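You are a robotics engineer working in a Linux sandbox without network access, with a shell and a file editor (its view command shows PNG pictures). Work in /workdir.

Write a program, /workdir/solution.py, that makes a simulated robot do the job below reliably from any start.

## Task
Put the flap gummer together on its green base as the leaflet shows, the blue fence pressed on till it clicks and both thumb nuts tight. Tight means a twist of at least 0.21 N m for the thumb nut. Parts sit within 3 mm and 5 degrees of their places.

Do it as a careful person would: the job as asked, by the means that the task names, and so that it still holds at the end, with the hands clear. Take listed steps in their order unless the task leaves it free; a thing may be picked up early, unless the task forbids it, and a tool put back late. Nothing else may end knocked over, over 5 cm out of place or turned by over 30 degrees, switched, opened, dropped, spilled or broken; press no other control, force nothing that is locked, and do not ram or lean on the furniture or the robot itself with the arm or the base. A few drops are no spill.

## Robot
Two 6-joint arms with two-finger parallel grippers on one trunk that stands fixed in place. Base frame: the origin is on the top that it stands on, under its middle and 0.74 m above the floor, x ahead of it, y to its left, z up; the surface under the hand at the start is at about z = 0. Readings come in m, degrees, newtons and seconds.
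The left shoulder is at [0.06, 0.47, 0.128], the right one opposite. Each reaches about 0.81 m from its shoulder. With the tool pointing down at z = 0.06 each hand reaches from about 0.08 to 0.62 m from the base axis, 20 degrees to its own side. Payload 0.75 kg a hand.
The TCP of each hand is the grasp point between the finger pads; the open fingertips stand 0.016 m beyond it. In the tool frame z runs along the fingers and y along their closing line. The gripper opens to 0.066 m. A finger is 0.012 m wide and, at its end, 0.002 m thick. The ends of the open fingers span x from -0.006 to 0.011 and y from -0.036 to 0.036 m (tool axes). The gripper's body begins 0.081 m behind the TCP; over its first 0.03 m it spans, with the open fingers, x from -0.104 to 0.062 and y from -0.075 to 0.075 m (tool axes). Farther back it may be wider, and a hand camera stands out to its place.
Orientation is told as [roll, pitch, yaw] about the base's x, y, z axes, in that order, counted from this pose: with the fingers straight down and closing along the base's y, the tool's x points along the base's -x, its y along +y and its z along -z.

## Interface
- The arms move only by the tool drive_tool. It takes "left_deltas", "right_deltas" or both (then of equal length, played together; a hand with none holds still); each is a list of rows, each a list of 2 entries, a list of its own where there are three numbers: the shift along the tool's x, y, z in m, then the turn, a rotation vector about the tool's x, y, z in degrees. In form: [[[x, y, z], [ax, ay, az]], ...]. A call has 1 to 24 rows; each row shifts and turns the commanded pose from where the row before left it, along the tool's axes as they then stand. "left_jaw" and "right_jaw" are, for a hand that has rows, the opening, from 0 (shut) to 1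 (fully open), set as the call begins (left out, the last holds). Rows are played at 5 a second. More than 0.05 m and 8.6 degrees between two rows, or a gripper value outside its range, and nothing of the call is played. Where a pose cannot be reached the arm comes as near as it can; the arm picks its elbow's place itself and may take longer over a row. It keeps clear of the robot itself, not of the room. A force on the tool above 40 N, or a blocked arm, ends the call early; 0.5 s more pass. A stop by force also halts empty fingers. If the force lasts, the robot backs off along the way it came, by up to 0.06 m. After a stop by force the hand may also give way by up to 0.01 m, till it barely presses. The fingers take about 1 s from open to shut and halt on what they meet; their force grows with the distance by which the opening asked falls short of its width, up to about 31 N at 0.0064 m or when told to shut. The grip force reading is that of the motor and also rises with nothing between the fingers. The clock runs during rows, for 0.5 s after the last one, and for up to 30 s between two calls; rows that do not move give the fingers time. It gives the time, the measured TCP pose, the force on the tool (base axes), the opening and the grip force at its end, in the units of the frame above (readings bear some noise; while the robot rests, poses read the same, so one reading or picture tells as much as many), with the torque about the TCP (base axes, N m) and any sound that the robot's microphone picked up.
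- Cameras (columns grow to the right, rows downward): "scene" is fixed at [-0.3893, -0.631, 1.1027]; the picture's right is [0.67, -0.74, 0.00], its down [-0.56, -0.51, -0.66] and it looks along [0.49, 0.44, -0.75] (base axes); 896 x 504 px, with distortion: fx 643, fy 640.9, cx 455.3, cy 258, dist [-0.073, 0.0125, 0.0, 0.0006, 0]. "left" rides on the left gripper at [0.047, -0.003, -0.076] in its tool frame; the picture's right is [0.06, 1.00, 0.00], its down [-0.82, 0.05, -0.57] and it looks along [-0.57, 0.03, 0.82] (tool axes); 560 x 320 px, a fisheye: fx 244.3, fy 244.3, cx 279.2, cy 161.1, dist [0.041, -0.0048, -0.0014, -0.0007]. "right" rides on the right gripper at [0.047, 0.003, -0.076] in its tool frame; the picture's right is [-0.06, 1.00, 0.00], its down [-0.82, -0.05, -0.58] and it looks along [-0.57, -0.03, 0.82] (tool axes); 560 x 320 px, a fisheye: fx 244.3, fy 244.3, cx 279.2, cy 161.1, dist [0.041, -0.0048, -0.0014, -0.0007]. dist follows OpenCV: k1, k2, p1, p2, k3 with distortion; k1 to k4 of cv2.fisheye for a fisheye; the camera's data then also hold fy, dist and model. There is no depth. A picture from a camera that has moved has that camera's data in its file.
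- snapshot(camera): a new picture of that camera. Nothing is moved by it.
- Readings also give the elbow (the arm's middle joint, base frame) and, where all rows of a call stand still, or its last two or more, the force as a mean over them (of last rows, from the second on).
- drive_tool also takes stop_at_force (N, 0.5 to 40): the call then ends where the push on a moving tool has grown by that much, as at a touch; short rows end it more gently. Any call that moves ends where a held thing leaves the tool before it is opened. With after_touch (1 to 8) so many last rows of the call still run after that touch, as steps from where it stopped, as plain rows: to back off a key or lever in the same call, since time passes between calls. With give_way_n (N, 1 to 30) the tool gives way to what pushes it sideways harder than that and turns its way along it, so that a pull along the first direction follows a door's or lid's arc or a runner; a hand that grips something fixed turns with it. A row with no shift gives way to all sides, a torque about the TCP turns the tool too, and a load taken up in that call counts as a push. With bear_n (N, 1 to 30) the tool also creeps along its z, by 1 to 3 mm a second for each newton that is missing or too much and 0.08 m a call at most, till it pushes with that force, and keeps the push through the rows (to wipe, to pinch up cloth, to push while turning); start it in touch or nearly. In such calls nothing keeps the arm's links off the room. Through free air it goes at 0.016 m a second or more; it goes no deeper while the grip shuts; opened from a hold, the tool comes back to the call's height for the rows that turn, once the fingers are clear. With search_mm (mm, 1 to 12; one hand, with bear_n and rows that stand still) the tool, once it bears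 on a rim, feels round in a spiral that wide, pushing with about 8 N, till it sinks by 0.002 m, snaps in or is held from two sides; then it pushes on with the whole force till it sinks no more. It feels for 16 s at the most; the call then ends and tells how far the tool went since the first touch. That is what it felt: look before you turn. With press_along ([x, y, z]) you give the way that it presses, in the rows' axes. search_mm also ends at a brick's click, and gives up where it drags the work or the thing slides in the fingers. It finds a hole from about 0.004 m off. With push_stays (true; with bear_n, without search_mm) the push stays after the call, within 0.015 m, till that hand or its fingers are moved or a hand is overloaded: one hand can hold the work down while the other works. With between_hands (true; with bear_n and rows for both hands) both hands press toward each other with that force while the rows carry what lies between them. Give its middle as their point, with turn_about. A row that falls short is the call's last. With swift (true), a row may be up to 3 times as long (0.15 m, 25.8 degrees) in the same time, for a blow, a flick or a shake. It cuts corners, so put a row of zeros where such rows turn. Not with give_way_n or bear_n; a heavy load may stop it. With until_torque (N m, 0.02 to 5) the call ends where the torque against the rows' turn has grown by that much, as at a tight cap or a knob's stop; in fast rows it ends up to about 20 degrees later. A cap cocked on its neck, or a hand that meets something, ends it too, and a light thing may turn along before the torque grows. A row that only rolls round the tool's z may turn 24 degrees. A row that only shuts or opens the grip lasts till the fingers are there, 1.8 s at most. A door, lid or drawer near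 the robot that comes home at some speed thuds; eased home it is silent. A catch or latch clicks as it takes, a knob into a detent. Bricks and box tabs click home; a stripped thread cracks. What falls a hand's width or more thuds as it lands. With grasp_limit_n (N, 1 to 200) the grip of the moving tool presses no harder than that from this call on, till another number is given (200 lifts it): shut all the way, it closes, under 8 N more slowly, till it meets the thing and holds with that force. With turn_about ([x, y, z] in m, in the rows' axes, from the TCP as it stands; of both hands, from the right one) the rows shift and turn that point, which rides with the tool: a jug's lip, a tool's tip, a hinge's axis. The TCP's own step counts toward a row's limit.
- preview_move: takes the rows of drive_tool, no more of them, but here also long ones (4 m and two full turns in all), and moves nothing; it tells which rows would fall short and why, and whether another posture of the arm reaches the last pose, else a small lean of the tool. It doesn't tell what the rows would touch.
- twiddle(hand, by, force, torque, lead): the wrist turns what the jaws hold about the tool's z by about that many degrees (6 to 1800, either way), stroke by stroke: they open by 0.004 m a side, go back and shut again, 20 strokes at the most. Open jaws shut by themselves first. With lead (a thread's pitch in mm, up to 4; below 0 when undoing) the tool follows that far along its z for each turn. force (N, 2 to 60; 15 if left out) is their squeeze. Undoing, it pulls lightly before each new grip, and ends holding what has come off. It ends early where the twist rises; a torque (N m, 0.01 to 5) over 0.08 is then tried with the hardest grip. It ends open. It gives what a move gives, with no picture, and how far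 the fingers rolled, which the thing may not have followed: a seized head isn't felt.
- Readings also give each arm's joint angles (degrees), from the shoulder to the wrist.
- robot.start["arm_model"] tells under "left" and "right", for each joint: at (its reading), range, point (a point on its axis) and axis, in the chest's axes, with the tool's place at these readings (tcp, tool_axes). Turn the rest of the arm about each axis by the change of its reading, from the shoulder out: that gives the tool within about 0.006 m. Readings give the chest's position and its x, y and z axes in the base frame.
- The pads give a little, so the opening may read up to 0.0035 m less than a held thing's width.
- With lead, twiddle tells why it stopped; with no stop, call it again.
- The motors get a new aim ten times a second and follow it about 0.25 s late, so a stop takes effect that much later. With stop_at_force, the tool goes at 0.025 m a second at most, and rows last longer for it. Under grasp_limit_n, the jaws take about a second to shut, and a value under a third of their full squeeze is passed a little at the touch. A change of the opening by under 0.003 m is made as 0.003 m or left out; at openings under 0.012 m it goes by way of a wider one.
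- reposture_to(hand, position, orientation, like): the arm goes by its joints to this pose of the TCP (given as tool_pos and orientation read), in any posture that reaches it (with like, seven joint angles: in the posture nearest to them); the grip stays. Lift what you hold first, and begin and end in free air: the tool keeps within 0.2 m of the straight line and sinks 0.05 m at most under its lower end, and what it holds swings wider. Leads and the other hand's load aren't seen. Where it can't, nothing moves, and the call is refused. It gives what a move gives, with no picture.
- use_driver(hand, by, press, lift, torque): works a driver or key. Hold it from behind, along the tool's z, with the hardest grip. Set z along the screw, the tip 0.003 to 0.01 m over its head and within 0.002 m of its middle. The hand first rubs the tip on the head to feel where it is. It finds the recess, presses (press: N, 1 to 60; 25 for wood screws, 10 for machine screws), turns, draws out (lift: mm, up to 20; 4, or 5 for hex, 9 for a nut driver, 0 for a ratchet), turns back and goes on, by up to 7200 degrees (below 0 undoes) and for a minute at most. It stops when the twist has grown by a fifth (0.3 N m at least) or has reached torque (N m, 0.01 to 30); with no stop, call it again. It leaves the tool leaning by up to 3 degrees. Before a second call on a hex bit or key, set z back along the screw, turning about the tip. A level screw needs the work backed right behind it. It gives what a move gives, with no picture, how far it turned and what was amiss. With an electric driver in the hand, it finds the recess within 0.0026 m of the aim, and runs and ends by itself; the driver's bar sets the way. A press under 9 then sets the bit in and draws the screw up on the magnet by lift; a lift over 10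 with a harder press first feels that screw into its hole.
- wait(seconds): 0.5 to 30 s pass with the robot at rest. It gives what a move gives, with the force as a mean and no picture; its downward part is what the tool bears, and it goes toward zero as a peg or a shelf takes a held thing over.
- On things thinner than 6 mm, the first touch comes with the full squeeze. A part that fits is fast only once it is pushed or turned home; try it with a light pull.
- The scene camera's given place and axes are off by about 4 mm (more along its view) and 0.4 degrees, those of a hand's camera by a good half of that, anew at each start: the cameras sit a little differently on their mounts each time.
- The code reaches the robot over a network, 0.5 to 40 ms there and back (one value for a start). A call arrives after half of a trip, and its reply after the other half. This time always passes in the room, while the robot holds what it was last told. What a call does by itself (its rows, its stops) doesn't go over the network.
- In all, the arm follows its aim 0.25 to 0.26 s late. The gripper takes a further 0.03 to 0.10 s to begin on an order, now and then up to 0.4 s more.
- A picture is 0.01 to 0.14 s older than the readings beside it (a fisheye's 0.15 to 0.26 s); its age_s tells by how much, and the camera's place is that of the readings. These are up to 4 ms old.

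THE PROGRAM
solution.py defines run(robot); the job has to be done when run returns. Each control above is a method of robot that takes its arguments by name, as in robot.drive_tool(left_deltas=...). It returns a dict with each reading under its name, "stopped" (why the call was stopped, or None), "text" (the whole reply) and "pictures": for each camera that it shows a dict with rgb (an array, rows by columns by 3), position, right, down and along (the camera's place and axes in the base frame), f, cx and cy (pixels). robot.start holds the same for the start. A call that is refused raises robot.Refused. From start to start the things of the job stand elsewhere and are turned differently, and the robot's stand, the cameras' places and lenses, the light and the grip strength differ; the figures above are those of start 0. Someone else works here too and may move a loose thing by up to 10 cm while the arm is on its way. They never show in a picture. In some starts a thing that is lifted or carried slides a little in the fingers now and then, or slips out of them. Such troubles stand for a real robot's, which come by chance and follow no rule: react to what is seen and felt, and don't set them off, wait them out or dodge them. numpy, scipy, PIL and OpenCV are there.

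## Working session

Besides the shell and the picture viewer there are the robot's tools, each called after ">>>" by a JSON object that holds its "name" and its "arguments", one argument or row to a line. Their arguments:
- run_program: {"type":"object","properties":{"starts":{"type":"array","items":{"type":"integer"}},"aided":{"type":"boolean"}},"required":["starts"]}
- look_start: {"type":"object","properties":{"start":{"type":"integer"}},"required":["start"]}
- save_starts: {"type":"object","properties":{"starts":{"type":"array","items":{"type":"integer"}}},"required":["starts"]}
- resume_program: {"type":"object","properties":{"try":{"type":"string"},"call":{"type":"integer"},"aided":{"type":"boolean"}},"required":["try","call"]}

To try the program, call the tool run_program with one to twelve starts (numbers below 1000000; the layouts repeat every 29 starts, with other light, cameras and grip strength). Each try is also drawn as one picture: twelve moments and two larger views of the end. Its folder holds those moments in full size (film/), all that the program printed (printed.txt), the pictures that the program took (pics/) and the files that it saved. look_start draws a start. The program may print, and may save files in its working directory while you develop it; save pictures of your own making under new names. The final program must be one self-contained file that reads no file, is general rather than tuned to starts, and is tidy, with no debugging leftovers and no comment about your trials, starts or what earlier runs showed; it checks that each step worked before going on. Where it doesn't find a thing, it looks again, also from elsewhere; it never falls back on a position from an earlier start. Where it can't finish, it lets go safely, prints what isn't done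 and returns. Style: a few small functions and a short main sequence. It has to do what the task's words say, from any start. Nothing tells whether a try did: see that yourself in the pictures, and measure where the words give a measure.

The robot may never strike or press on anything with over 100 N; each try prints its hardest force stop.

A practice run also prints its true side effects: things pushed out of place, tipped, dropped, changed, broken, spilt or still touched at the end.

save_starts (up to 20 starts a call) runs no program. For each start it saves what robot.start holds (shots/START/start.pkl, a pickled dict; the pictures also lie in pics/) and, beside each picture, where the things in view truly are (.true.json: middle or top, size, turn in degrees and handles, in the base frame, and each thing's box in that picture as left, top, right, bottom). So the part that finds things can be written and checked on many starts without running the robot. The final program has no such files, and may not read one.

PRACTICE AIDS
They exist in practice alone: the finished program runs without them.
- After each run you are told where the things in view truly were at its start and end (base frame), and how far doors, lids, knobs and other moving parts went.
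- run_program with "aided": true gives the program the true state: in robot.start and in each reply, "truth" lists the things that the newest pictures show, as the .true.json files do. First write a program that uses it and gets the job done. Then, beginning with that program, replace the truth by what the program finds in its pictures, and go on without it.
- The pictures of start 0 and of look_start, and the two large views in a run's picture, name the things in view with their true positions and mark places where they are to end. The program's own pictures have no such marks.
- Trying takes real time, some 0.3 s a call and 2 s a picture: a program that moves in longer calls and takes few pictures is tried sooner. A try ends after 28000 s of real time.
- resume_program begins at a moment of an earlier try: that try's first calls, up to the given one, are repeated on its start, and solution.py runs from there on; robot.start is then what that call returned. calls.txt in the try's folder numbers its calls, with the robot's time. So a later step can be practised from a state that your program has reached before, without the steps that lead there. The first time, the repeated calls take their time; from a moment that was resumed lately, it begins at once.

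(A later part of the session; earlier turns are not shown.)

```bash
cd /workdir && cat src/d_arm.py src/e_room.py
```

```text
# ---------------------------------------------------------------- arms

STILL = [[0, 0, 0], [0, 0, 0]]
LIMITS = np.array([[-75.7, -40, 20, -85, 15, -168], [75.7, 79, 160, 85, 123, 168]]) * DEG


def hand_balls():
    """Balls that fill the shut hand, with some room to spare round its body: x, y, z, radius and the finger's side."""
    balls = [(x, y, -84, 19, 0) for x in (-7, 7) for y in np.linspace(-63, 63, 8)]
    balls += [(x, y, -101, 18, 0) for x in (-68, -83, -98) for y in (-11, 11)]
    balls += [(52, 0, -82, 15, 0), (40, 0, -98, 22, 0), (-5, 0, -114, 42, 0), (-85, 0, -122, 36, 0)]
    balls += [(0, 0, z, 42, 0) for z in (-150, -185, -220)]
    for z in (14.5, 11, 6, 0, -8, -18, -30, -43, -58):
        t = min((16 - z) / 61, 1.1)
        r = max(0.4 + 11 * t, 1.2)
        balls += [(x, s * (4 * t + r), z, r, s) for x in np.linspace(r - 4 - 16 * t, 10 + 16 * t - r, 3) for s in BOTH]
    return np.array(balls) * [MM, MM, MM, MM, 1]


HAND = hand_balls()


def about(axis, angles):
    """Rotation matrices about the y (1) or z (2) axis."""
    R = np.zeros(np.shape(angles) + (3, 3))
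    i, j = (axis + 1) % 3, (axis + 2) % 3
    R[..., axis, axis] = 1
    R[..., i, i] = R[..., j, j] = np.cos(angles)
    R[..., j, i] = np.sin(angles)
    R[..., i, j] = -R[..., j, i]
    return R


class Linkage:
    """An arm's geometry. Its six angles: swivel, upper arm from upright, elbow, forearm roll, wrist, hand roll."""

    def __init__(self, start, side):
        model = start['arm_model'][side]
        chain = np.array([model['point'][1], model['point'][3], model['point'][5], model['tcp']])
        self.shoulder = chain[0] + start['chest position']
        self.upper, self.fore, self.hand = norm(np.diff(chain, axis=0), axis=1)

    def joints(self, q):
        """Elbow, wrist and the forearm's axes."""
        swivel = about(2, q[..., 0])
        forearm = swivel @ about(1, q[..., 1] + q[..., 2])
        elbow = self.shoulder + self.upper * (swivel @ about(1, q[..., 1]))[..., 2]
        return elbow, elbow + self.fore * forearm[..., 2], forearm

    def forward(self, q):
        _, wrist, forearm = self.joints(q)
        T = np.tile(np.eye(4), q.shape[:-1] + (1, 1))
        T[..., :3, :3] = forearm @ about(2, q[..., 3]) @ about(1, q[..., 4]) @ about(2, q[..., 5])
        T[..., :3, 3] = wrist + self.hand * T[..., :3, 2]
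        return T

    def inverse(self, T):
        """Angles for tool poses; out of reach, the elbow comes out straight."""
        x, y, z = np.moveaxis(T[..., :3, 3] - self.hand * T[..., :3, 2] - self.shoulder, -1, 0)
        a, b = self.upper, self.fore
        elbow = np.arccos(np.clip((x * x + y * y + z * z - a * a - b * b) / (2 * a * b), -1, 1))
        upper = np.arctan2(np.hypot(x, y), z) - np.arctan2(b * np.sin(elbow), a + b * np.cos(elbow))
        swivel = np.arctan2(y, x)
        M = (about(2, swivel) @ about(1, upper + elbow)).swapaxes(-1, -2) @ T[..., :3, :3]
        return np.stack([swivel, upper, elbow, np.arctan2(M[..., 1, 2], M[..., 0, 2]),
                         np.arccos(np.clip(M[..., 2, 2], -1, 1)), np.arctan2(M[..., 2, 1], -M[..., 2, 0])], -1)

    def clearance(self, q, width, things, load=np.zeros((0, 3)), most=0.04):
        """The least gap to some things in each posture, for the arm and the points of a load in its hand."""
        tool, (elbow, wrist, _) = self.forward(q), self.joints(q)
        hand = np.vstack([HAND, np.pad(load, ((0, 0), (0, 2)))])
        local = hand[:, :3] + np.multiply.outer(width, np.outer(hand[:, 4], [0, 0.5, 0]))
        corner = self.shoulder + (about(2, q[:, 0]) @ about(1, q[:, 1] - 0.2))[..., 2] * 0.3
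        links = [corner, *(elbow + (wrist - elbow) * t for t in np.linspace(0, 0.85, 6))]
        balls = np.concatenate([local @ tool[:, :3, :3].swapaxes(1, 2) + tool[:, None, :3, 3], np.stack(links, 1)], 1)
        return clearance(balls, np.r_[hand[:, 3], [0.045] * len(links)], things, most)


def camera_pose(picture):
    u, _, v = np.linalg.svd(np.array([picture['right'], picture['down'], picture['along']]).T)
    T = pose(picture['position'])
    T[:3, :3] = u @ v
    return T


class Arm(Linkage):
    """One arm. The motors' angles are in read; q and tool are what they truly stand for."""

    def __init__(self, robot, side):
        super().__init__(robot.start, side)
        self.robot, self.side = robot, side
        self.offsets, self.sightings, self.postures = np.zeros(7), [], []
        self.take(robot.start)
        self.command, self.adrift, self.learned = self.read, True, np.zeros((2, 6))
        self.part = self.held = self.grip = self.span = None
        self.sounds = []
        picture = robot.start['pictures'][side]
        self.mount = inv(self.tool) @ camera_pose(picture)
        view = View(picture, self.mount)
        fingers = fit_pose(view, [(finger_shape(self.width), np.eye(4))], spread(3, 0.12))
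        self.mount = inv(fingers.pose) @ self.mount
        self.window = View(picture, self.mount, [(finger_shape(self.width), np.eye(4))])
        self.openness = np.minimum(cv2.distanceTransform(np.pad(self.window.clear, 1).astype(np.uint8), cv2.DIST_L2, 3) / 25, 1)

    def take(self, reply):
        turn = Rotation.from_euler('xyz', reply[self.side + '_orientation'], degrees=True).as_rotvec()
        self.read = self.inverse(pose(reply[self.side + '_tool_pos'], turn) @ DOWN)
        self.push, self.twist = reply[self.side + '_contact_force'][2], reply[self.side + '_wrist_torque'][2]
        self.width, self.reply = reply[self.side + '_width'], reply

    def error(self, q, offsets=None):
        """How far the joints are from their readings: a constant part, and a sag that grows with the reach."""
        offsets = self.offsets if offsets is None else offsets
        error = q * 0 + offsets[:6]
        error[..., 1] += offsets[6] * (np.sin(q[..., 1]) - 0.4)
        return error

    @property
    def q(self):
        return self.read + self.error(self.read)

    @property
    def tool(self):
        return self.forward(self.q)

    def room(self, q):
        """How far each joint is from the end of its range."""
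        return np.minimum(q - self.error(q) - LIMITS[0], LIMITS[1] - q + self.error(q))

    def allows(self, q):
        return self.room(q).min(-1) > 0

    def call(self, control, **arguments):
        """Use one of the robot's controls; gives why it stopped short, if it did."""
        try:
            self.take(getattr(self.robot, control)(**arguments))
        except self.robot.Refused as refusal:
            raise Trouble(f'{control} was refused: {refusal}')
        self.sounds.append(self.reply.get('heard') or '')
        return self.reply['stopped'] or next((text for name, text in self.reply.items() if 'out of reach' in name), None)

    def drive(self, rows, **options):
        why = self.call('drive_tool', **{self.side + '_deltas': rows}, **options)
        if why or 'bear_n' in options:
            self.reset()
        return why

    def reset(self):
        """Set the motors' aim anew to where the arm stands: a stop or a search leaves it at some unknown place."""
        down = np.clip((self.inverse(raised(self.tool, -2 * MM)) - self.q) / (0.05 * DEG), -1, 1)
        self.command, self.adrift = self.read + self.lead(self.q, down * np.clip(0.3 + self.push / 10, 0, 1)), True
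        aim = self.forward(self.command)
        turn = Rotation.from_matrix((aim @ DOWN)[:3, :3]).as_euler('xyz', degrees=True)
        with suppress(Trouble):
            self.adrift = bool(self.call('reposture_to', hand=self.side, position=aim[:3, 3].tolist(),
                                         orientation=turn.tolist(), like=self.reply[self.side + '_joint angles']))

    def heard(self, sound):
        return any(sound in text for text in self.sounds)

    def rows(self, aims):
        """Rows for drive_tool that lead the motors by the joints through some angles."""
        path = [self.command]
        for aim in aims:
            line = self.forward(np.linspace(path[-1], aim, 21))
            d = vector(inv(line[:-1]) @ line[1:]) * 20
            count = max(norm(d[:, :3], axis=1).max() / 0.042, norm(d[:, 3:], axis=1).max() / (8.2 * DEG))
            path += list(np.linspace(path[-1], aim, int(count) + 2)[1:])
        poses = self.forward(np.array(path))
        return [[d[:3].tolist(), (d[3:] / DEG).tolist()] for d in (vector(inv(a) @ b) for a, b in zip(poses, poses[1:]))]

    def play(self, aims=(), hold=0, jaw=None, **options):
        """Aim the motors at these angles in turn, then stand for some rows."""
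        rows = self.rows(aims) + [STILL] * hold
        if jaw is not None:
            options[self.side + '_jaw'] = float(min(jaw / 0.066, 1))
        for first in range(0, len(rows), 24):
            if why := self.drive(rows[first:first + 24], **options):
                raise Trouble(f'the {self.side} arm stopped: {why}')
        self.command = aims[-1] if len(aims) else self.command
        if abs(self.command - self.read).max() > 6 * DEG:
            self.reset()
            raise Trouble(f'the {self.side} arm did not get where it was sent')

    def lead(self, q, way):
        """How far a motor's aim has to be ahead of its joint: against the load, and against friction on its way."""
        upper, fore = np.sin(q[..., 1, None]), np.sin(q[..., 1, None] + q[..., 2, None])
        load = [0, 0.49, 0.12, 0, 0, 0] - upper * [0, 0.95, 0, 0, 0, 0] - fore * [0, 1.08, 0.77, 0, 0, 0]
        friction = [0.24, 0.4, 0.48, 0.12, 0.17, 0.28] + abs(upper) * [0, 0.53, 0, 0, 0, 0]
        return load * DEG + self.learned[0] + way * np.maximum(friction * DEG + self.learned[1], 0)

    def steer(self, postures, learn=False, **options):
        """Take the joints through some postures; in free air, learn from how short of the last one they end."""
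        q = np.vstack([self.q, *postures])
        way = np.clip(np.diff(q, axis=0) * len(postures) / (0.05 * DEG), -1, 1)
        self.play(q[1:] - self.error(q[1:]) + self.lead(q[1:], way), **options)
        short = np.clip(q[-1] - self.q, -0.4 * DEG, 0.4 * DEG)
        if learn and not self.adrift:
            self.learned = np.clip(self.learned + 0.15 * np.array([short, short * way[-1]]), -0.5 * DEG, 0.5 * DEG)

    def glide(self, T, pace=8 * MM, learn=True, **options):
        """Go gently and straight to a pose."""
        d = vector(inv(self.tool) @ T)
        count = int(max(norm(d[:3]), norm(d[3:]) * 0.15) / pace) + 1
        q = self.inverse(np.array([self.tool @ step(d * k) for k in np.linspace(0, 1, count + 1)]))
        if (self.room(q[-1]) < np.array([-0.6, -2, -7, -20, -2, -6]) * DEG).any() or abs(np.diff(q, axis=0)).max() > 1:
            raise Trouble(f'the {self.side} arm does not reach')
        self.steer(q[1:], learn, **options)

    def trim(self, goal, held, tolerance):
        """Turn the wrist's joints, which move finest, till a dip would bring a held frame to a goal."""
        for _ in range(5):
            q, change = self.q, np.zeros(6)
            for _ in range(2):
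                frames = self.forward(q + change + np.eye(7, 6, -1) * 1e-4) @ held
                misses = vector(inv(goal) @ frames)[:, [0, 1, 2, 5]] * [1, 1, 1, 0.06]
                slopes = (misses[1:] - misses[0]).T / 1e-4 * [0, 1, 0, 1, 1, 1]
                change -= np.linalg.solve(slopes.T @ slopes + np.eye(6) * 1e-4, slopes.T @ misses[0])
            change[1] = 0
            say('      trim', (change / DEG).round(2), (slopes @ change / MM).round(1))  # dev
            if norm((slopes @ change)[[0, 1, 3]]) < tolerance:
                break
            self.steer([q + np.clip(change, -2 * DEG, 2 * DEG)], learn=True, hold=1)

    def dip(self, depth, learn=False):
        """Lower the hand by the upper arm alone, which adds no error to the side."""
        turn = depth / norm(self.tool[:2, 3] - self.shoulder[:2]) * np.eye(6)[1]
        self.steer(np.linspace(self.q, self.q + turn, int(abs(depth) / (4 * MM)) + 2)[1:], learn)

    def roll(self, angle, pace, **options):
        """Roll the hand to an angle, pace degrees a row; gives why it stopped short, if it did."""
        turn = (angle - self.command[5]) / DEG
        count = int(abs(turn) / pace) + 1
        self.command = np.r_[self.command[:5], angle]
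        return self.drive([[[0, 0, 0], [0, 0, turn / count]]] * count + [STILL], **options)

    def bear(self, force, rows, **options):
        """Press straight down, going as far as that takes it."""
        below = self.inverse(raised(self.tool, -0.02))
        way = unit(apply(inv(self.forward(self.read)), self.forward(below - self.error(below))[:3, 3]))
        self.drive([STILL] * rows, bear_n=force, press_along=way.tolist(), **options)
        say('      bear', force, options, brief(self.reply, self.side), 'ADRIFT' * self.adrift)  # dev

    def look(self):
        picture = self.robot.snapshot(camera=self.side)['pictures'][self.side]
        return View(picture, self.tool @ self.mount, [(finger_shape(self.width), self.tool)])

    def note(self, view, fit):
        """Keep a sighting of the base, in place of any from much the same posture."""
        slopes = vector(inv(fit.pose) @ self.forward(self.q + np.eye(6) * 1e-4) @ inv(self.tool) @ fit.pose).T / 1e-4
        noise = inv(fit.information + np.eye(6) * 100) + slopes @ slopes.T * (0.2 * DEG) ** 2 + np.eye(6) * 1e-7
        self.sightings = [s for s in self.sightings if abs(s[0] - self.read).max() > 0.1]
        self.sightings.append((self.read, inv(self.tool) @ fit.pose, inv(np.linalg.cholesky(noise))))

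    def misses(self, offsets, base):
        """How badly offsets and a pose of the base explain the sightings, in standard deviations."""
        prior = offsets / np.array([1.5, 1.5, 1.5, 2.5, 2.5, 2.5, 1]) / DEG
        if not self.sightings:
            return prior
        read, seen, weight = map(np.array, zip(*self.sightings))
        misses = np.einsum('nij,nj->ni', weight, vector(inv(self.forward(read + self.error(read, offsets)) @ seen) @ base))
        return np.r_[prior, (misses / (1 + (misses ** 2).sum(1, keepdims=True) / 30) ** 0.25).ravel()]


def calibrate(arms, base):
    """Fit both arms' joint offsets and the base's place to all sightings of the base; gives that place."""
    def misses(x):
        return np.concatenate([arm.misses(own, flat(x[0], x[1], 0, x[2])) for arm, own in zip(arms, x[3:].reshape(2, -1))])

    x = least_squares(misses, np.r_[base[:2, 3], heading(base), arms[0].offsets, arms[1].offsets], x_scale=0.01, max_nfev=10).x
    arms[0].offsets, arms[1].offsets = x[3:].reshape(2, -1)
    return flat(x[0], x[1], 0, x[2])


# ---------------------------------------------------------------- the room

def upright(height, T, pad):
    return Thing(Shape(slab(1, 1, 0, height, 'black')), T, pad)


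def level_at(height):
    return Thing(Shape(slab(4000, 4000, -1000, 0, 'table')), flat(z=height))


class Room:
    """A chart of where the table is bare, and the walls, leaflets and parts of the robot that stand on it."""

    CELL = 5 * MM

    def __init__(self, arms):
        self.cells = np.stack(np.meshgrid(np.arange(-0.15, 0.95, self.CELL), np.arange(-0.9, 1.0, self.CELL), 0), -1)[:, :, 0]
        self.sum, self.weight = np.zeros((2, *self.cells.shape[:2]))
        self.known = self.sum > 0
        self.robot = [upright(20, flat(), 0.054), upright(70, flat(), 0.042), upright(500, flat(z=0.095) @ tilted(lean=-19), 0.03)]
        plate = Shape(slab(204, 90, 0, 20, 'black'), slab(90, 204, 0, 20, 'black'), slab(160, 160, 0, 20, 'black'))
        for arm in arms:
            self.robot += [Thing(plate, flat(*arm.shoulder[:2])), upright(90, flat(*arm.shoulder[:2]), 0.07)]
        self.span = abs(arms[0].shoulder[1]) + 0.105

    def chart(self, view):
        pixels = view.project(self.cells).astype(np.float32)
        distance = norm(self.cells - view.pose[:3, 3], axis=-1)
        weight = cv2.remap(view.clear, pixels, None, cv2.INTER_NEAREST) * (distance < view.range + 0.1) / distance ** 8
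        self.sum += weight * cv2.remap(likeness(cv2.GaussianBlur(view.image, (0, 0), 1), 'table'), pixels, None, cv2.INTER_LINEAR)
        self.weight += weight
        self.bare = cv2.morphologyEx((self.sum > 0.62 * self.weight).astype(np.uint8), cv2.MORPH_OPEN, np.ones((2, 2))) > 0
        self.erase([])
        x, y, _ = self.cells[self.free > 0.02].T
        self.corner = np.array([max(x.max(), 0.6), max(y.max(), self.span - 0.02)]) + 0.02
        walls = Shape(box(0, 1000, -3000, 1000, -1000, 2000, 'table'), box(-3000, 1000, 0, 1000, -1000, 2000, 'table'))
        self.things = [*self.robot, Thing(walls, flat(*self.corner)), *self.leaflets()]

    def erase(self, things):
        """Take things that are known by themselves off the chart, with their shadows."""
        self.known |= clearance(self.cells[:, :, None] + 0.01 * UP, 0, things) < 0.02
        self.free = cv2.distanceTransform((self.bare | self.known).astype(np.uint8), cv2.DIST_L2, 5) * self.CELL

    def leaflets(self):
        """Leaflets lean back toward the wall from a long straight edge with bare table before it and at its ends."""
        layer = cv2.GaussianBlur(np.where(self.weight > 0, self.bare - 0.5, 0), (0, 0), 1.5)
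        probes = [(layer, x, y, weight / 27) for y in np.linspace(-0.19, 0.19, 9)
                  for x, weight in ((-0.01, 1), (0.01, -1), (0.06, -0.5), (0.12, -0.5))]
        probes += [(layer, 0.015, s * y, weight / 9) for s in BOTH for y, weight in ((0.222, 1), (0.198, -1))]
        best, turn = match_probes(probes, np.arange(-10, 10.1) * DEG, self.CELL)
        best *= abs(self.corner[0] - 0.22 - self.cells[..., 0]) < 0.11
        peaks = (best >= cv2.dilate(best, np.ones((81, 41)))) & (best > 0.4)
        sheet = Shape(box(0, 100, -212, 212, 0, 305, 'white'))
        return [Thing(sheet, flat(*at, yaw) @ tilted(lean=26)) for at, yaw in zip(self.cells[peaks], turn[peaks])]

    def room_at(self, points):
        """How far these points are from anything but bare table."""
        j, i, _ = np.moveaxis(((points - self.cells[0, 0]) / self.CELL).round().astype(int), -1, 0)
        return self.free[np.clip(i, 0, self.free.shape[0] - 1), np.clip(j, 0, self.free.shape[1] - 1)]
```

```bash
cd /workdir && cat src/f_bench.py src/g_plan.py
```

```text
# ---------------------------------------------------------------- the bench

LEVERS = np.array([0.45, 0.45, 0.3, 0.2, 0.2, 0.14])


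class Part(Thing):
    def __init__(self, kind, T):
        super().__init__(kind.shape, T)
        self.kind, self.seat = kind, None

    @property
    def middle(self):
        return self.pose[:3, 3]


class Bench:
    """The arms, and all that is known of what lies around them."""

    def __init__(self, robot):
        self.robot, self.random = robot, np.random.default_rng(0)
        self.arms = [Arm(robot, side) for side in ('left', 'right')]
        self.room, self.base, self.parts, self.headroom, self.busy = Room(self.arms), None, [], 0.16, None
        self.lost = {}
        picture = robot.start['pictures']['scene']
        self.scene = View(picture, camera_pose(picture))
        self.room.chart(self.scene)

    def loose(self, kind=None):
        return [part for part in self.parts if not part.seat and kind in (None, part.kind)]

    def filled(self, seat):
        return any(part.seat is seat for part in self.parts)

    def forget(self, part):
        self.parts.remove(part)
        self.lost[part.kind] = part.middle

    def built(self, base=None, but=None):
        """The base and what sits on it, as shapes and poses."""
        base = self.base if base is None else base
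        return [(BASE.shape, base), *((part.shape, base @ part.seat.pose) for part in self.parts if part.seat not in (None, but))]

    def lying(self, but=None):
        held = [arm.part for arm in self.arms]
        return [part for part in self.loose() if part is not but and part not in held]

    def bodies(self, near, but=None):
        """Shapes and poses that may hide what lies at a point."""
        bodies = self.built() + [(part.shape, part.pose) for part in self.lying(but)]
        return [(shape, T) for shape, T in bodies if norm(T[:2, 3] - near[:2]) < 0.13 + norm(shape.high[:2])]

    def obstacles(self, but=None, floor=-4 * MM):
        built = [] if self.base is None else [Thing(*body) for body in self.built()]
        return [level_at(floor), *self.room.things, *built, *self.lying(but)]

    def route(self, arm, goal, width):
        """Postures that lead to a goal by a short way that keeps well clear of everything."""
        things, load = self.obstacles(floor=self.headroom), apply(arm.held, arm.part.shape.dots) if arm.part else np.zeros((0, 3))
        ways = arm.forward(arm.q + self.random.uniform(-0.6, 1.6, (150, 1)).clip(0, 1) * (goal - arm.q))
        ways[:, :2, 3] += (arm.shoulder[:2] - ways[:, :2, 3]) * self.random.uniform(-0.1, 0.3, (150, 1))
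        ways[:, 2, 3] += self.random.uniform(0.02, 0.18, 150)
        nodes = arm.inverse(ways)
        nodes = nodes[arm.allows(nodes)]
        nodes = np.vstack([arm.q, goal, nodes[arm.clearance(nodes, width, things, load) > 0.025][:30]])
        length = norm((nodes[:, None] - nodes) * LEVERS, axis=-1) + 1e-3
        cost, gaps = length + 0.05, {}
        while True:
            before, path = dijkstra(cost, indices=1, return_predecessors=True)[1], [0]
            while path[-1] != 1:
                path.append(before[path[-1]])
            legs = list(zip(path, path[1:]))
            if all(leg in gaps for leg in legs):
                break
            for i, j in set(legs) - set(gaps):
                gap = arm.clearance(np.linspace(nodes[i], nodes[j], int(length[i, j] / 0.015) + 3), width, things, load)
                gaps[i, j] = gaps[j, i] = gap
                cost[i, j] = cost[j, i] = cost[i, j] + length[i, j] * 20 * np.mean((np.maximum(0.03 - gap, 0) / 0.02) ** 3)
        gap = np.concatenate([gaps[leg] for leg in legs])
        if gap.min() < min(0, gap[0] - 5 * MM):
            raise Trouble(f'no clear way for the {arm.side} arm')
        return nodes[path[1:]]

    def travel(self, arm, goal, jaw=None):
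        """Take an arm to a posture, with the other one out of the way."""
        self.park(self.arms[arm is self.arms[0]])
        self.swing(arm, goal, jaw)

    def swing(self, arm, goal, jaw=None):
        if arm.adrift:
            arm.reset()
        arm.steer(self.route(arm, goal, max(arm.width, jaw or 0)), jaw=jaw, hold=1)

    def park(self, arm):
        if abs(arm.tool[1, 3]) < 0.37 or arm.tool[2, 3] < 0.2:
            goal = arm.inverse(flat(0.33, 0.87 * arm.shoulder[1], 0.25) @ DOWN)
            self.swing(arm, np.r_[goal[:5], np.clip(arm.q[5], -1, 1)])

    def outlooks(self, arm):
        """Postures high over the table with the hand pointing down."""
        swivels = np.sign(arm.shoulder[1]) * np.arange(-73, 18, 15) * DEG
        tools = [flat(*arm.shoulder[:2], 0.23, swivel) @ flat(reach, yaw=roll * DEG) @ DOWN
                 for swivel in swivels for reach in (0.26, 0.34, 0.42) for roll in range(-160, 161, 40)]
        q = arm.inverse(np.array(tools))
        q = q[arm.allows(q)]
        return q[arm.clearance(q, 0.066, self.obstacles()) > 0.03]

    def look_over(self, points, wanted, arms=None):
        """Look from a new posture that shows much of some points. Gives the arm, its view and how well each shows."""
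        choices = []
        for arm in arms or self.arms:
            q = self.outlooks(arm)
            local = (points - arm.forward(q)[:, None, :3, 3]) @ arm.forward(q)[:, :3, :3]
            pixels = arm.window.project(local).astype(np.float32)
            shown = cv2.remap(arm.openness, pixels, None, cv2.INTER_NEAREST)
            shown *= np.minimum(0.37 / norm(local - arm.mount[:3, 3], axis=-1), 1) ** 5
            gain = shown @ wanted / (1 + 0.5 * norm((q - arm.q) * LEVERS, axis=1))
            for earlier in arm.postures:
                gain *= 1 - 0.8 * np.exp(-(norm((q - earlier) * LEVERS, axis=1) / 0.15) ** 2)
            best = gain.argmax()
            choices.append((gain[best] * (1.0 if arm is self.busy else 0.7), arm, q[best], shown[best]))
        _, arm, q, shown = max(choices, key=lambda choice: choice[0])
        self.busy, arm.postures = arm, [*arm.postures[-15:], q]
        self.travel(arm, q, jaw=0.066)
        return arm, arm.look(), shown

    def patch(self, middle, reach):
        """Points on the table within reach of a point and of an arm."""
        cells = self.room.cells[::7, ::7].reshape(-1, 3)
        reached = np.any([norm(cells[:, :2] - arm.shoulder[:2], axis=1) < 0.66 for arm in self.arms], axis=0)
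        cells = cells[reached & (norm(cells[:, :2] - middle[:2], axis=1) < reach) & (cells[:, 0] > -0.05)]
        return cells[clearance(cells[:, None], 0, self.room.things) > 0]


# ---------------------------------------------------------------- finding things

def fit_base(bench, view, T, doubt, around=()):
    """Fit the base near the pose T, with those parts on it that have no play."""
    bodies, around = [(BASE.shape, T)], list(around)
    for part in bench.parts:
        if part.seat:
            (around if part.kind in (PAN, GUMMER, RUBBER, NUT) else bodies).append((part.shape, T @ part.seat.pose))
    fit = fit_pose(view, bodies, doubt, around, coarse=False)
    for _ in range(2):
        if fit.share < 0.72:
            again = fit_pose(view, [(shape, fit.pose @ inv(T) @ at) for shape, at in bodies], doubt, around)
            fit = max(fit, again, key=lambda fit: fit.share)
    return fit


def find_base(bench):
    """Find the base, and from several views of it learn how far each arm's joints are from their readings."""
    guesses = spot(bench.scene, BASE, np.array([0.3, 0.0]), 0.4)
    aim = guesses[0][1] if guesses else None
    for arm in bench.arms:
        for _ in range(12):
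            points = bench.patch(np.array([0.3, 0.0]), 0.3) if aim is None else apply(aim, BASE.shape.dots[::10])
            _, view, _ = bench.look_over(points, np.ones(len(points)), [arm])
            for _, T in spot(view, BASE, points.mean(0), 0.3, 1):
                fit = fit_base(bench, view, T, spread(9, 2.5))
                fit = fit_pose(view, [(BASE.shape, fit.pose)], spread(4, 1), coarse=False)
                if fit.share > 0.6 and fit.count > 150:
                    arm.note(view, fit)
                    aim = bench.base = calibrate(bench.arms, fit.pose)
            if len(arm.sightings) >= 4:
                break
        else:
            raise Trouble(f'the {arm.side} hand does not see the green base')


def level(kind, T):
    """The pose T without the tilt that a part at rest cannot have."""
    return flat(*T[:3, 3], heading(T)) @ pose(turn=(0, -np.arcsin(T[2, 0]) * kind.rolls, 0))


def recognise(bench, view, kind, T, but=None):
    """Fit a part that was spotted at T, no lower than the table; the fit's quality is 0 unless it is convincing."""
    around = bench.bodies(T[:3, 3], but)
    if kind.rolls:
        fit = fit_either_way(view, kind, T, around, 4, 14, 7)
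        fit = fit_part(view, kind, level(kind, fit.pose), around, 2, 6, 4)
    else:
        fit = fit_either_way(view, kind, T, around, 4 + 4 * (kind is REST), 3, 0.7)
    eye, middle = view.pose[:3, 3], fit.pose[:3, 3]
    fit.pose = pose((eye - middle) * max(kind.rise - middle[2], 0) / (eye[2] - middle[2])) @ fit.pose
    fit.quality = fit.share * fit.colour ** 0.5 * min(fit.count / 60, 1) ** 0.5 * (fit.share > 0.62 and fit.colour > 0.25)
    return fit


def claimed(bench, kind, T):
    """Whether a known part of the same colour lies at this place."""
    alike = [Thing(part.shape, bench.base @ part.seat.pose) if part.seat else part
             for part in bench.parts if part.kind.colour == kind.colour]
    return clearance(T[None, None, :3, 3] + UP * (kind.face[2] / 2 - kind.rise), 0, alike)[0] < 6 * MM


def missing(bench, kind):
    return kind.count - sum(part.kind is kind for part in bench.parts)


def gather(bench, views, kinds, middle, reach):
    """Add the parts of these kinds that show best in some views, as far as any are missing."""
    for kind in kinds:
        rollers = [(part.shape, part.pose) for part in bench.lying() if part.kind.rolls]
        spots = [(score, view, T) for view in views if missing(bench, kind)
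                 for score, T in spot(view, kind, middle, reach, covers=rollers)]
        spots = [found for found in sorted(spots, key=lambda found: -found[0]) if not claimed(bench, kind, found[2])]
        fits, tried = [], []
        for score, view, T in spots:
            if sum(norm(T[:2, 3] - at) < 0.02 for at in tried) < 3 and len(tried) < 6 + 4 * missing(bench, kind):
                tried.append(T[:2, 3])
                fit = recognise(bench, view, kind, T)
                fits.append((fit.quality * score, level(kind, fit.pose)))
        for quality, T in sorted(fits, key=lambda fit: -fit[0]):
            if quality > 0.2 and missing(bench, kind) and not claimed(bench, kind, T):
                bench.parts.append(Part(kind, T))


def survey(bench):
    """Look over all the table around the base, chart it and find the parts."""
    views, middle = [], bench.base[:3, 3]
    points = bench.patch(middle, 0.58)
    unseen = np.ones(len(points))
    while unseen.mean() > 0.05 and len(views) < 24:
        _, view, shown = bench.look_over(points, unseen)
        unseen *= 1 - 0.9 * shown
        views.append(view)
        bench.room.chart(view)
        unseen *= clearance(points[:, None], 0, bench.room.things) > 0
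    gather(bench, views, KINDS, middle, 0.6)
    bench.room.erase([Thing(BASE.shape, bench.base), *bench.parts])
    bench.headroom = 0.035


def search(bench, kind, near, reaches=(0.13, 0.3, 0.6)):
    """Look for a missing part, in ever wider circles round a point. Gives whether it was found."""
    count = missing(bench, kind)
    for reach in reaches:
        points = bench.patch(near, reach)
        unseen = np.ones(len(points))
        for _ in range(3 + int(40 * reach ** 2)):
            _, view, shown = bench.look_over(points, unseen)
            unseen *= 1 - 0.7 * shown
            gather(bench, [view], [kind], near, reach + 0.05)
            if missing(bench, kind) < count:
                return True
    return False


# ---------------------------------------------------------------- planning

LIFT = 0.06


def ease(arm, tools, rise, opening, things):
    """How easily the arm holds each of some poses and goes straight up from it: 0 at best, -inf if it cannot."""
    heights = np.linspace(0, rise, int(rise / 0.035) + 2)
    q = arm.inverse(np.stack([raised(tools, height) for height in heights], -3))
    room = arm.room(q).min(-2) / DEG
    able = (room.min(-1) > 0) & (np.ptp(q[..., 5], axis=-1) < 1)
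    q, opening = q[able], np.broadcast_to(opening, able.shape)[able].repeat(len(heights))
    gap = arm.clearance(q.reshape(-1, 6), opening, things, most=5 * MM).reshape(len(q), len(heights)).min(1)
    strain = (np.maximum([2.5, 0, 25, 0, 4, 18] - room[able], 0) / [1.2, 1, 12, 1, 3, 15]).sum(1)
    score = np.full(able.shape, -np.inf)
    score[able] = np.where(gap > 0, -(3.5 - gap / MM * 0.7) ** 2 - strain ** 2, -np.inf)
    return score


def opening(width):
    return np.minimum(width + 18 * MM, 66 * MM)


def picking(arm, kind, poses, things, grips=slice(None), turns=slice(None)):
    """Ease of picking a part up from each pose, with each turn of its symmetry and each grip."""
    poses = poses + np.maximum(kind.rise - poses[:, 2:3, 3:], 0) * (flat(z=1) - np.eye(4))
    tools = poses[:, None, None] @ kind.turns[turns, None] @ kind.grips[grips]
    return ease(arm, tools, LIFT, opening(kind.widths[grips]), things) + kind.turn_merit[turns, None]


def putting(arm, kind, poses, rise, things, grips=slice(None)):
    """Ease of putting a part down at each pose with each grip."""
    return ease(arm, poses[:, None] @ kind.grips[grips], rise, kind.widths[grips] + 8 * MM, things)


class Move:
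    """Which arm carries a part, by which turn and grip, and to where: a seat, or else a pose on the table."""

    def __init__(self, score, arm=None, part=None, turn=0, grip=0, goal=None, seat=None):
        self.score, self.arm, self.part, self.turn, self.grip, self.goal, self.seat = score, arm, part, turn, grip, goal, seat


def best_of(moves):
    return max([Move(-np.inf), *moves], key=lambda move: move.score)


def scatter(bench, kind, points):
    """Poses of a part that stands at each point, turned at random, and its dots."""
    poses = np.array([flat(*at, bench.random.uniform(-np.pi, np.pi)) for at in points + UP * kind.rise])
    return poses, kind.shape.dots @ poses[:, :3, :3].swapaxes(1, 2) + poses[:, None, :3, 3]


def free_spots(bench, kind, things, aside):
    """Poses at which a part can lie, and how good each is: on bare table or, for a moment, on a board of the gummer."""
    cells = bench.patch(bench.base[:3, 3], 0.5)
    cells = cells[bench.room.room_at(cells) > 0.02]
    odds = 0.15 + np.exp(-(cells[:, 1] / 0.12) ** 2)
    at = bench.random.choice(cells, 1500, p=odds / odds.sum()) + bench.random.uniform(-0.018, 0.018, (1500, 3)) * [1, 1, 0]
    poses, dots = scatter(bench, kind, at)
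    gap = np.minimum(bench.room.room_at(dots).min(1), clearance(dots, 0, things[1:]) - 5 * MM)
    spots, scores = [poses[gap > 0.01]], [-((0.03 - gap[gap > 0.01].clip(max=0.03)) / 0.012) ** 2]
    for board in [part for part in bench.parts if part.seat and part.kind in (FEED, DELIVERY) and not aside]:
        top = bench.base @ board.seat.pose @ flat(z=board.kind.face[2])
        poses, dots = scatter(bench, kind, apply(top, bench.random.uniform(-1, 1, (150, 3)) * [0.03, 0.004, 0]))
        fits = (abs(apply(inv(top), dots)[..., 1]).max(1) < 0.022) & (clearance(dots + 5 * MM * UP, 0, things) > 4 * MM)
        spots, scores = [*spots, poses[fits]], [*scores, np.full(fits.sum(), -3)]
    return np.concatenate(spots), np.concatenate(scores)


def to_come(bench, kind):
    """What will stand on the base by the time the last part of a kind is needed."""
    last = max(index for index, seat in enumerate(LEAFLET) if seat.kind is kind)
    return [Thing(BASE.shape, bench.base), *(Thing(seat.kind.shape, bench.base @ seat.pose) for seat in LEAFLET[:last])]


def plan(bench, part, seat, things, direct=True):
    """The best next move of a part toward its seat: straight there, or by way of a free spot on the table."""
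    kind, moves, first, last = part.kind, [], {}, {}
    seats = bench.base @ seat.pose @ (kind.turns if kind is NUT else kind.turns[:1])
    for arm in bench.arms:
        first[arm] = picking(arm, kind, part.pose[None], things)[0] + kind.merit
        last[arm] = putting(arm, kind, seats, seat.hover, things, kind.seating)
        totals = first[arm][:, None, kind.seating] + last[arm]
        turn, at, grip = np.unravel_index(totals.argmax(), totals.shape)
        moves += direct * [Move(totals.max(), arm, part, turn, kind.seating[grip], seats[at], seat)]
        last[arm] = last[arm].max(0) + kind.merit[kind.seating]
    if best_of(moves).score > max(scores.max() for scores in last.values()) - 5:
        return best_of(moves)
    spots, onward = free_spots(bench, kind, things, not direct)
    fixed = [thing for thing in things if not isinstance(thing, Part)] + ([] if direct else to_come(bench, kind))
    ahead = [np.full(len(spots), -60)]
    for arm, scores in last.items():
        grips = np.argsort(-scores)[:8 if kind is not NUT else 1]
        again = picking(arm, kind, spots, fixed, kind.seating[grips], slice(kind.symmetry))
        ahead.append((again.max(1) + scores[grips]).max(1))
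    onward = onward + np.max(ahead, axis=0) - 3 - 2 * norm(spots[:, :2, 3] - bench.base[:2, 3], axis=1)
    best = np.argsort(-onward)[:250]
    for arm, picks in first.items():
        grips = np.argsort(-picks.max(0))[:12]
        totals = putting(arm, kind, spots[best], LIFT, things, grips) + picks.max(0)[grips] + onward[best, None]
        at, grip = np.unravel_index(totals.argmax(), totals.shape)
        moves.append(Move(totals.max(), arm, part, picks[:, grips[grip]].argmax(), grips[grip], spots[best[at]]))
    return best_of(moves)


def hemmed_in(bench, part):
    """Whether a part would be much harder to take once the parts before it are built up."""
    now, later = (max((picking(arm, part.kind, part.pose[None], things) + part.kind.merit).max() for arm in bench.arms)
                  for things in (bench.obstacles(part), bench.obstacles(part) + to_come(bench, part.kind)))
    return later < now - 6


def lying_on(bench, thing):
    """The loose parts that lie on a thing, or reach well over it."""
    length, width, _ = (thing.shape.high - thing.shape.low) / MM
    middle = (thing.shape.high + thing.shape.low) / 2 * [1, 1, 0]
    above = Thing(Shape(slab(length, width, -100, 200, 'white')), thing.pose @ pose(middle))
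    return [part for part in bench.lying(thing) if part.kind is not REST and part.middle[2] > thing.pose[2, 3] + 5 * MM
            and clearance(apply(part.pose, part.shape.dots * [1, 0.3, 1])[None], 0, [above])[0] < -2 * MM]


def set_aside(bench, part):
    """The best move that takes a part out of the way, or else what lies on it."""
    part = [*lying_on(bench, part), part][0]
    return plan(bench, part, next(seat for seat in LEAFLET if seat.kind is part.kind), bench.obstacles(part), direct=False)


def next_move(bench, seat):
    """What to carry next so as to fill a seat: a part for it, or one that is in the way."""
    on_base = lying_on(bench, Thing(BASE.shape, bench.base))
    parts = [part for part in on_base if part.kind is seat.kind] or bench.loose(seat.kind)
    if not parts:
        raise Trouble(f'no {seat.kind.name} is to be seen')
    best = best_of(plan(bench, part, seat, bench.obstacles(part)) for part in parts)
    part = best.part or parts[0]
    near = [other for other in bench.loose() if other.kind is not REST and norm(other.middle - bench.base[:3, 3]) < 0.28]
    hemmed = [other for other in near if seat is LEAFLET[0] and hemmed_in(bench, other)]
    for other in on_base + hemmed + lying_on(bench, part):
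        move = set_aside(bench, other)
        if move.part and other is not part:
            return move
    if best.score < -20:
        for other in sorted(bench.lying(part), key=lambda other: norm(other.middle - part.middle))[:3]:
            things = [thing for thing in bench.obstacles(part) if thing is not other]
            if other.kind is not REST and plan(bench, part, seat, things).score > best.score + 10:
                move = set_aside(bench, other)
                if move.part:
                    return move
    return best
```

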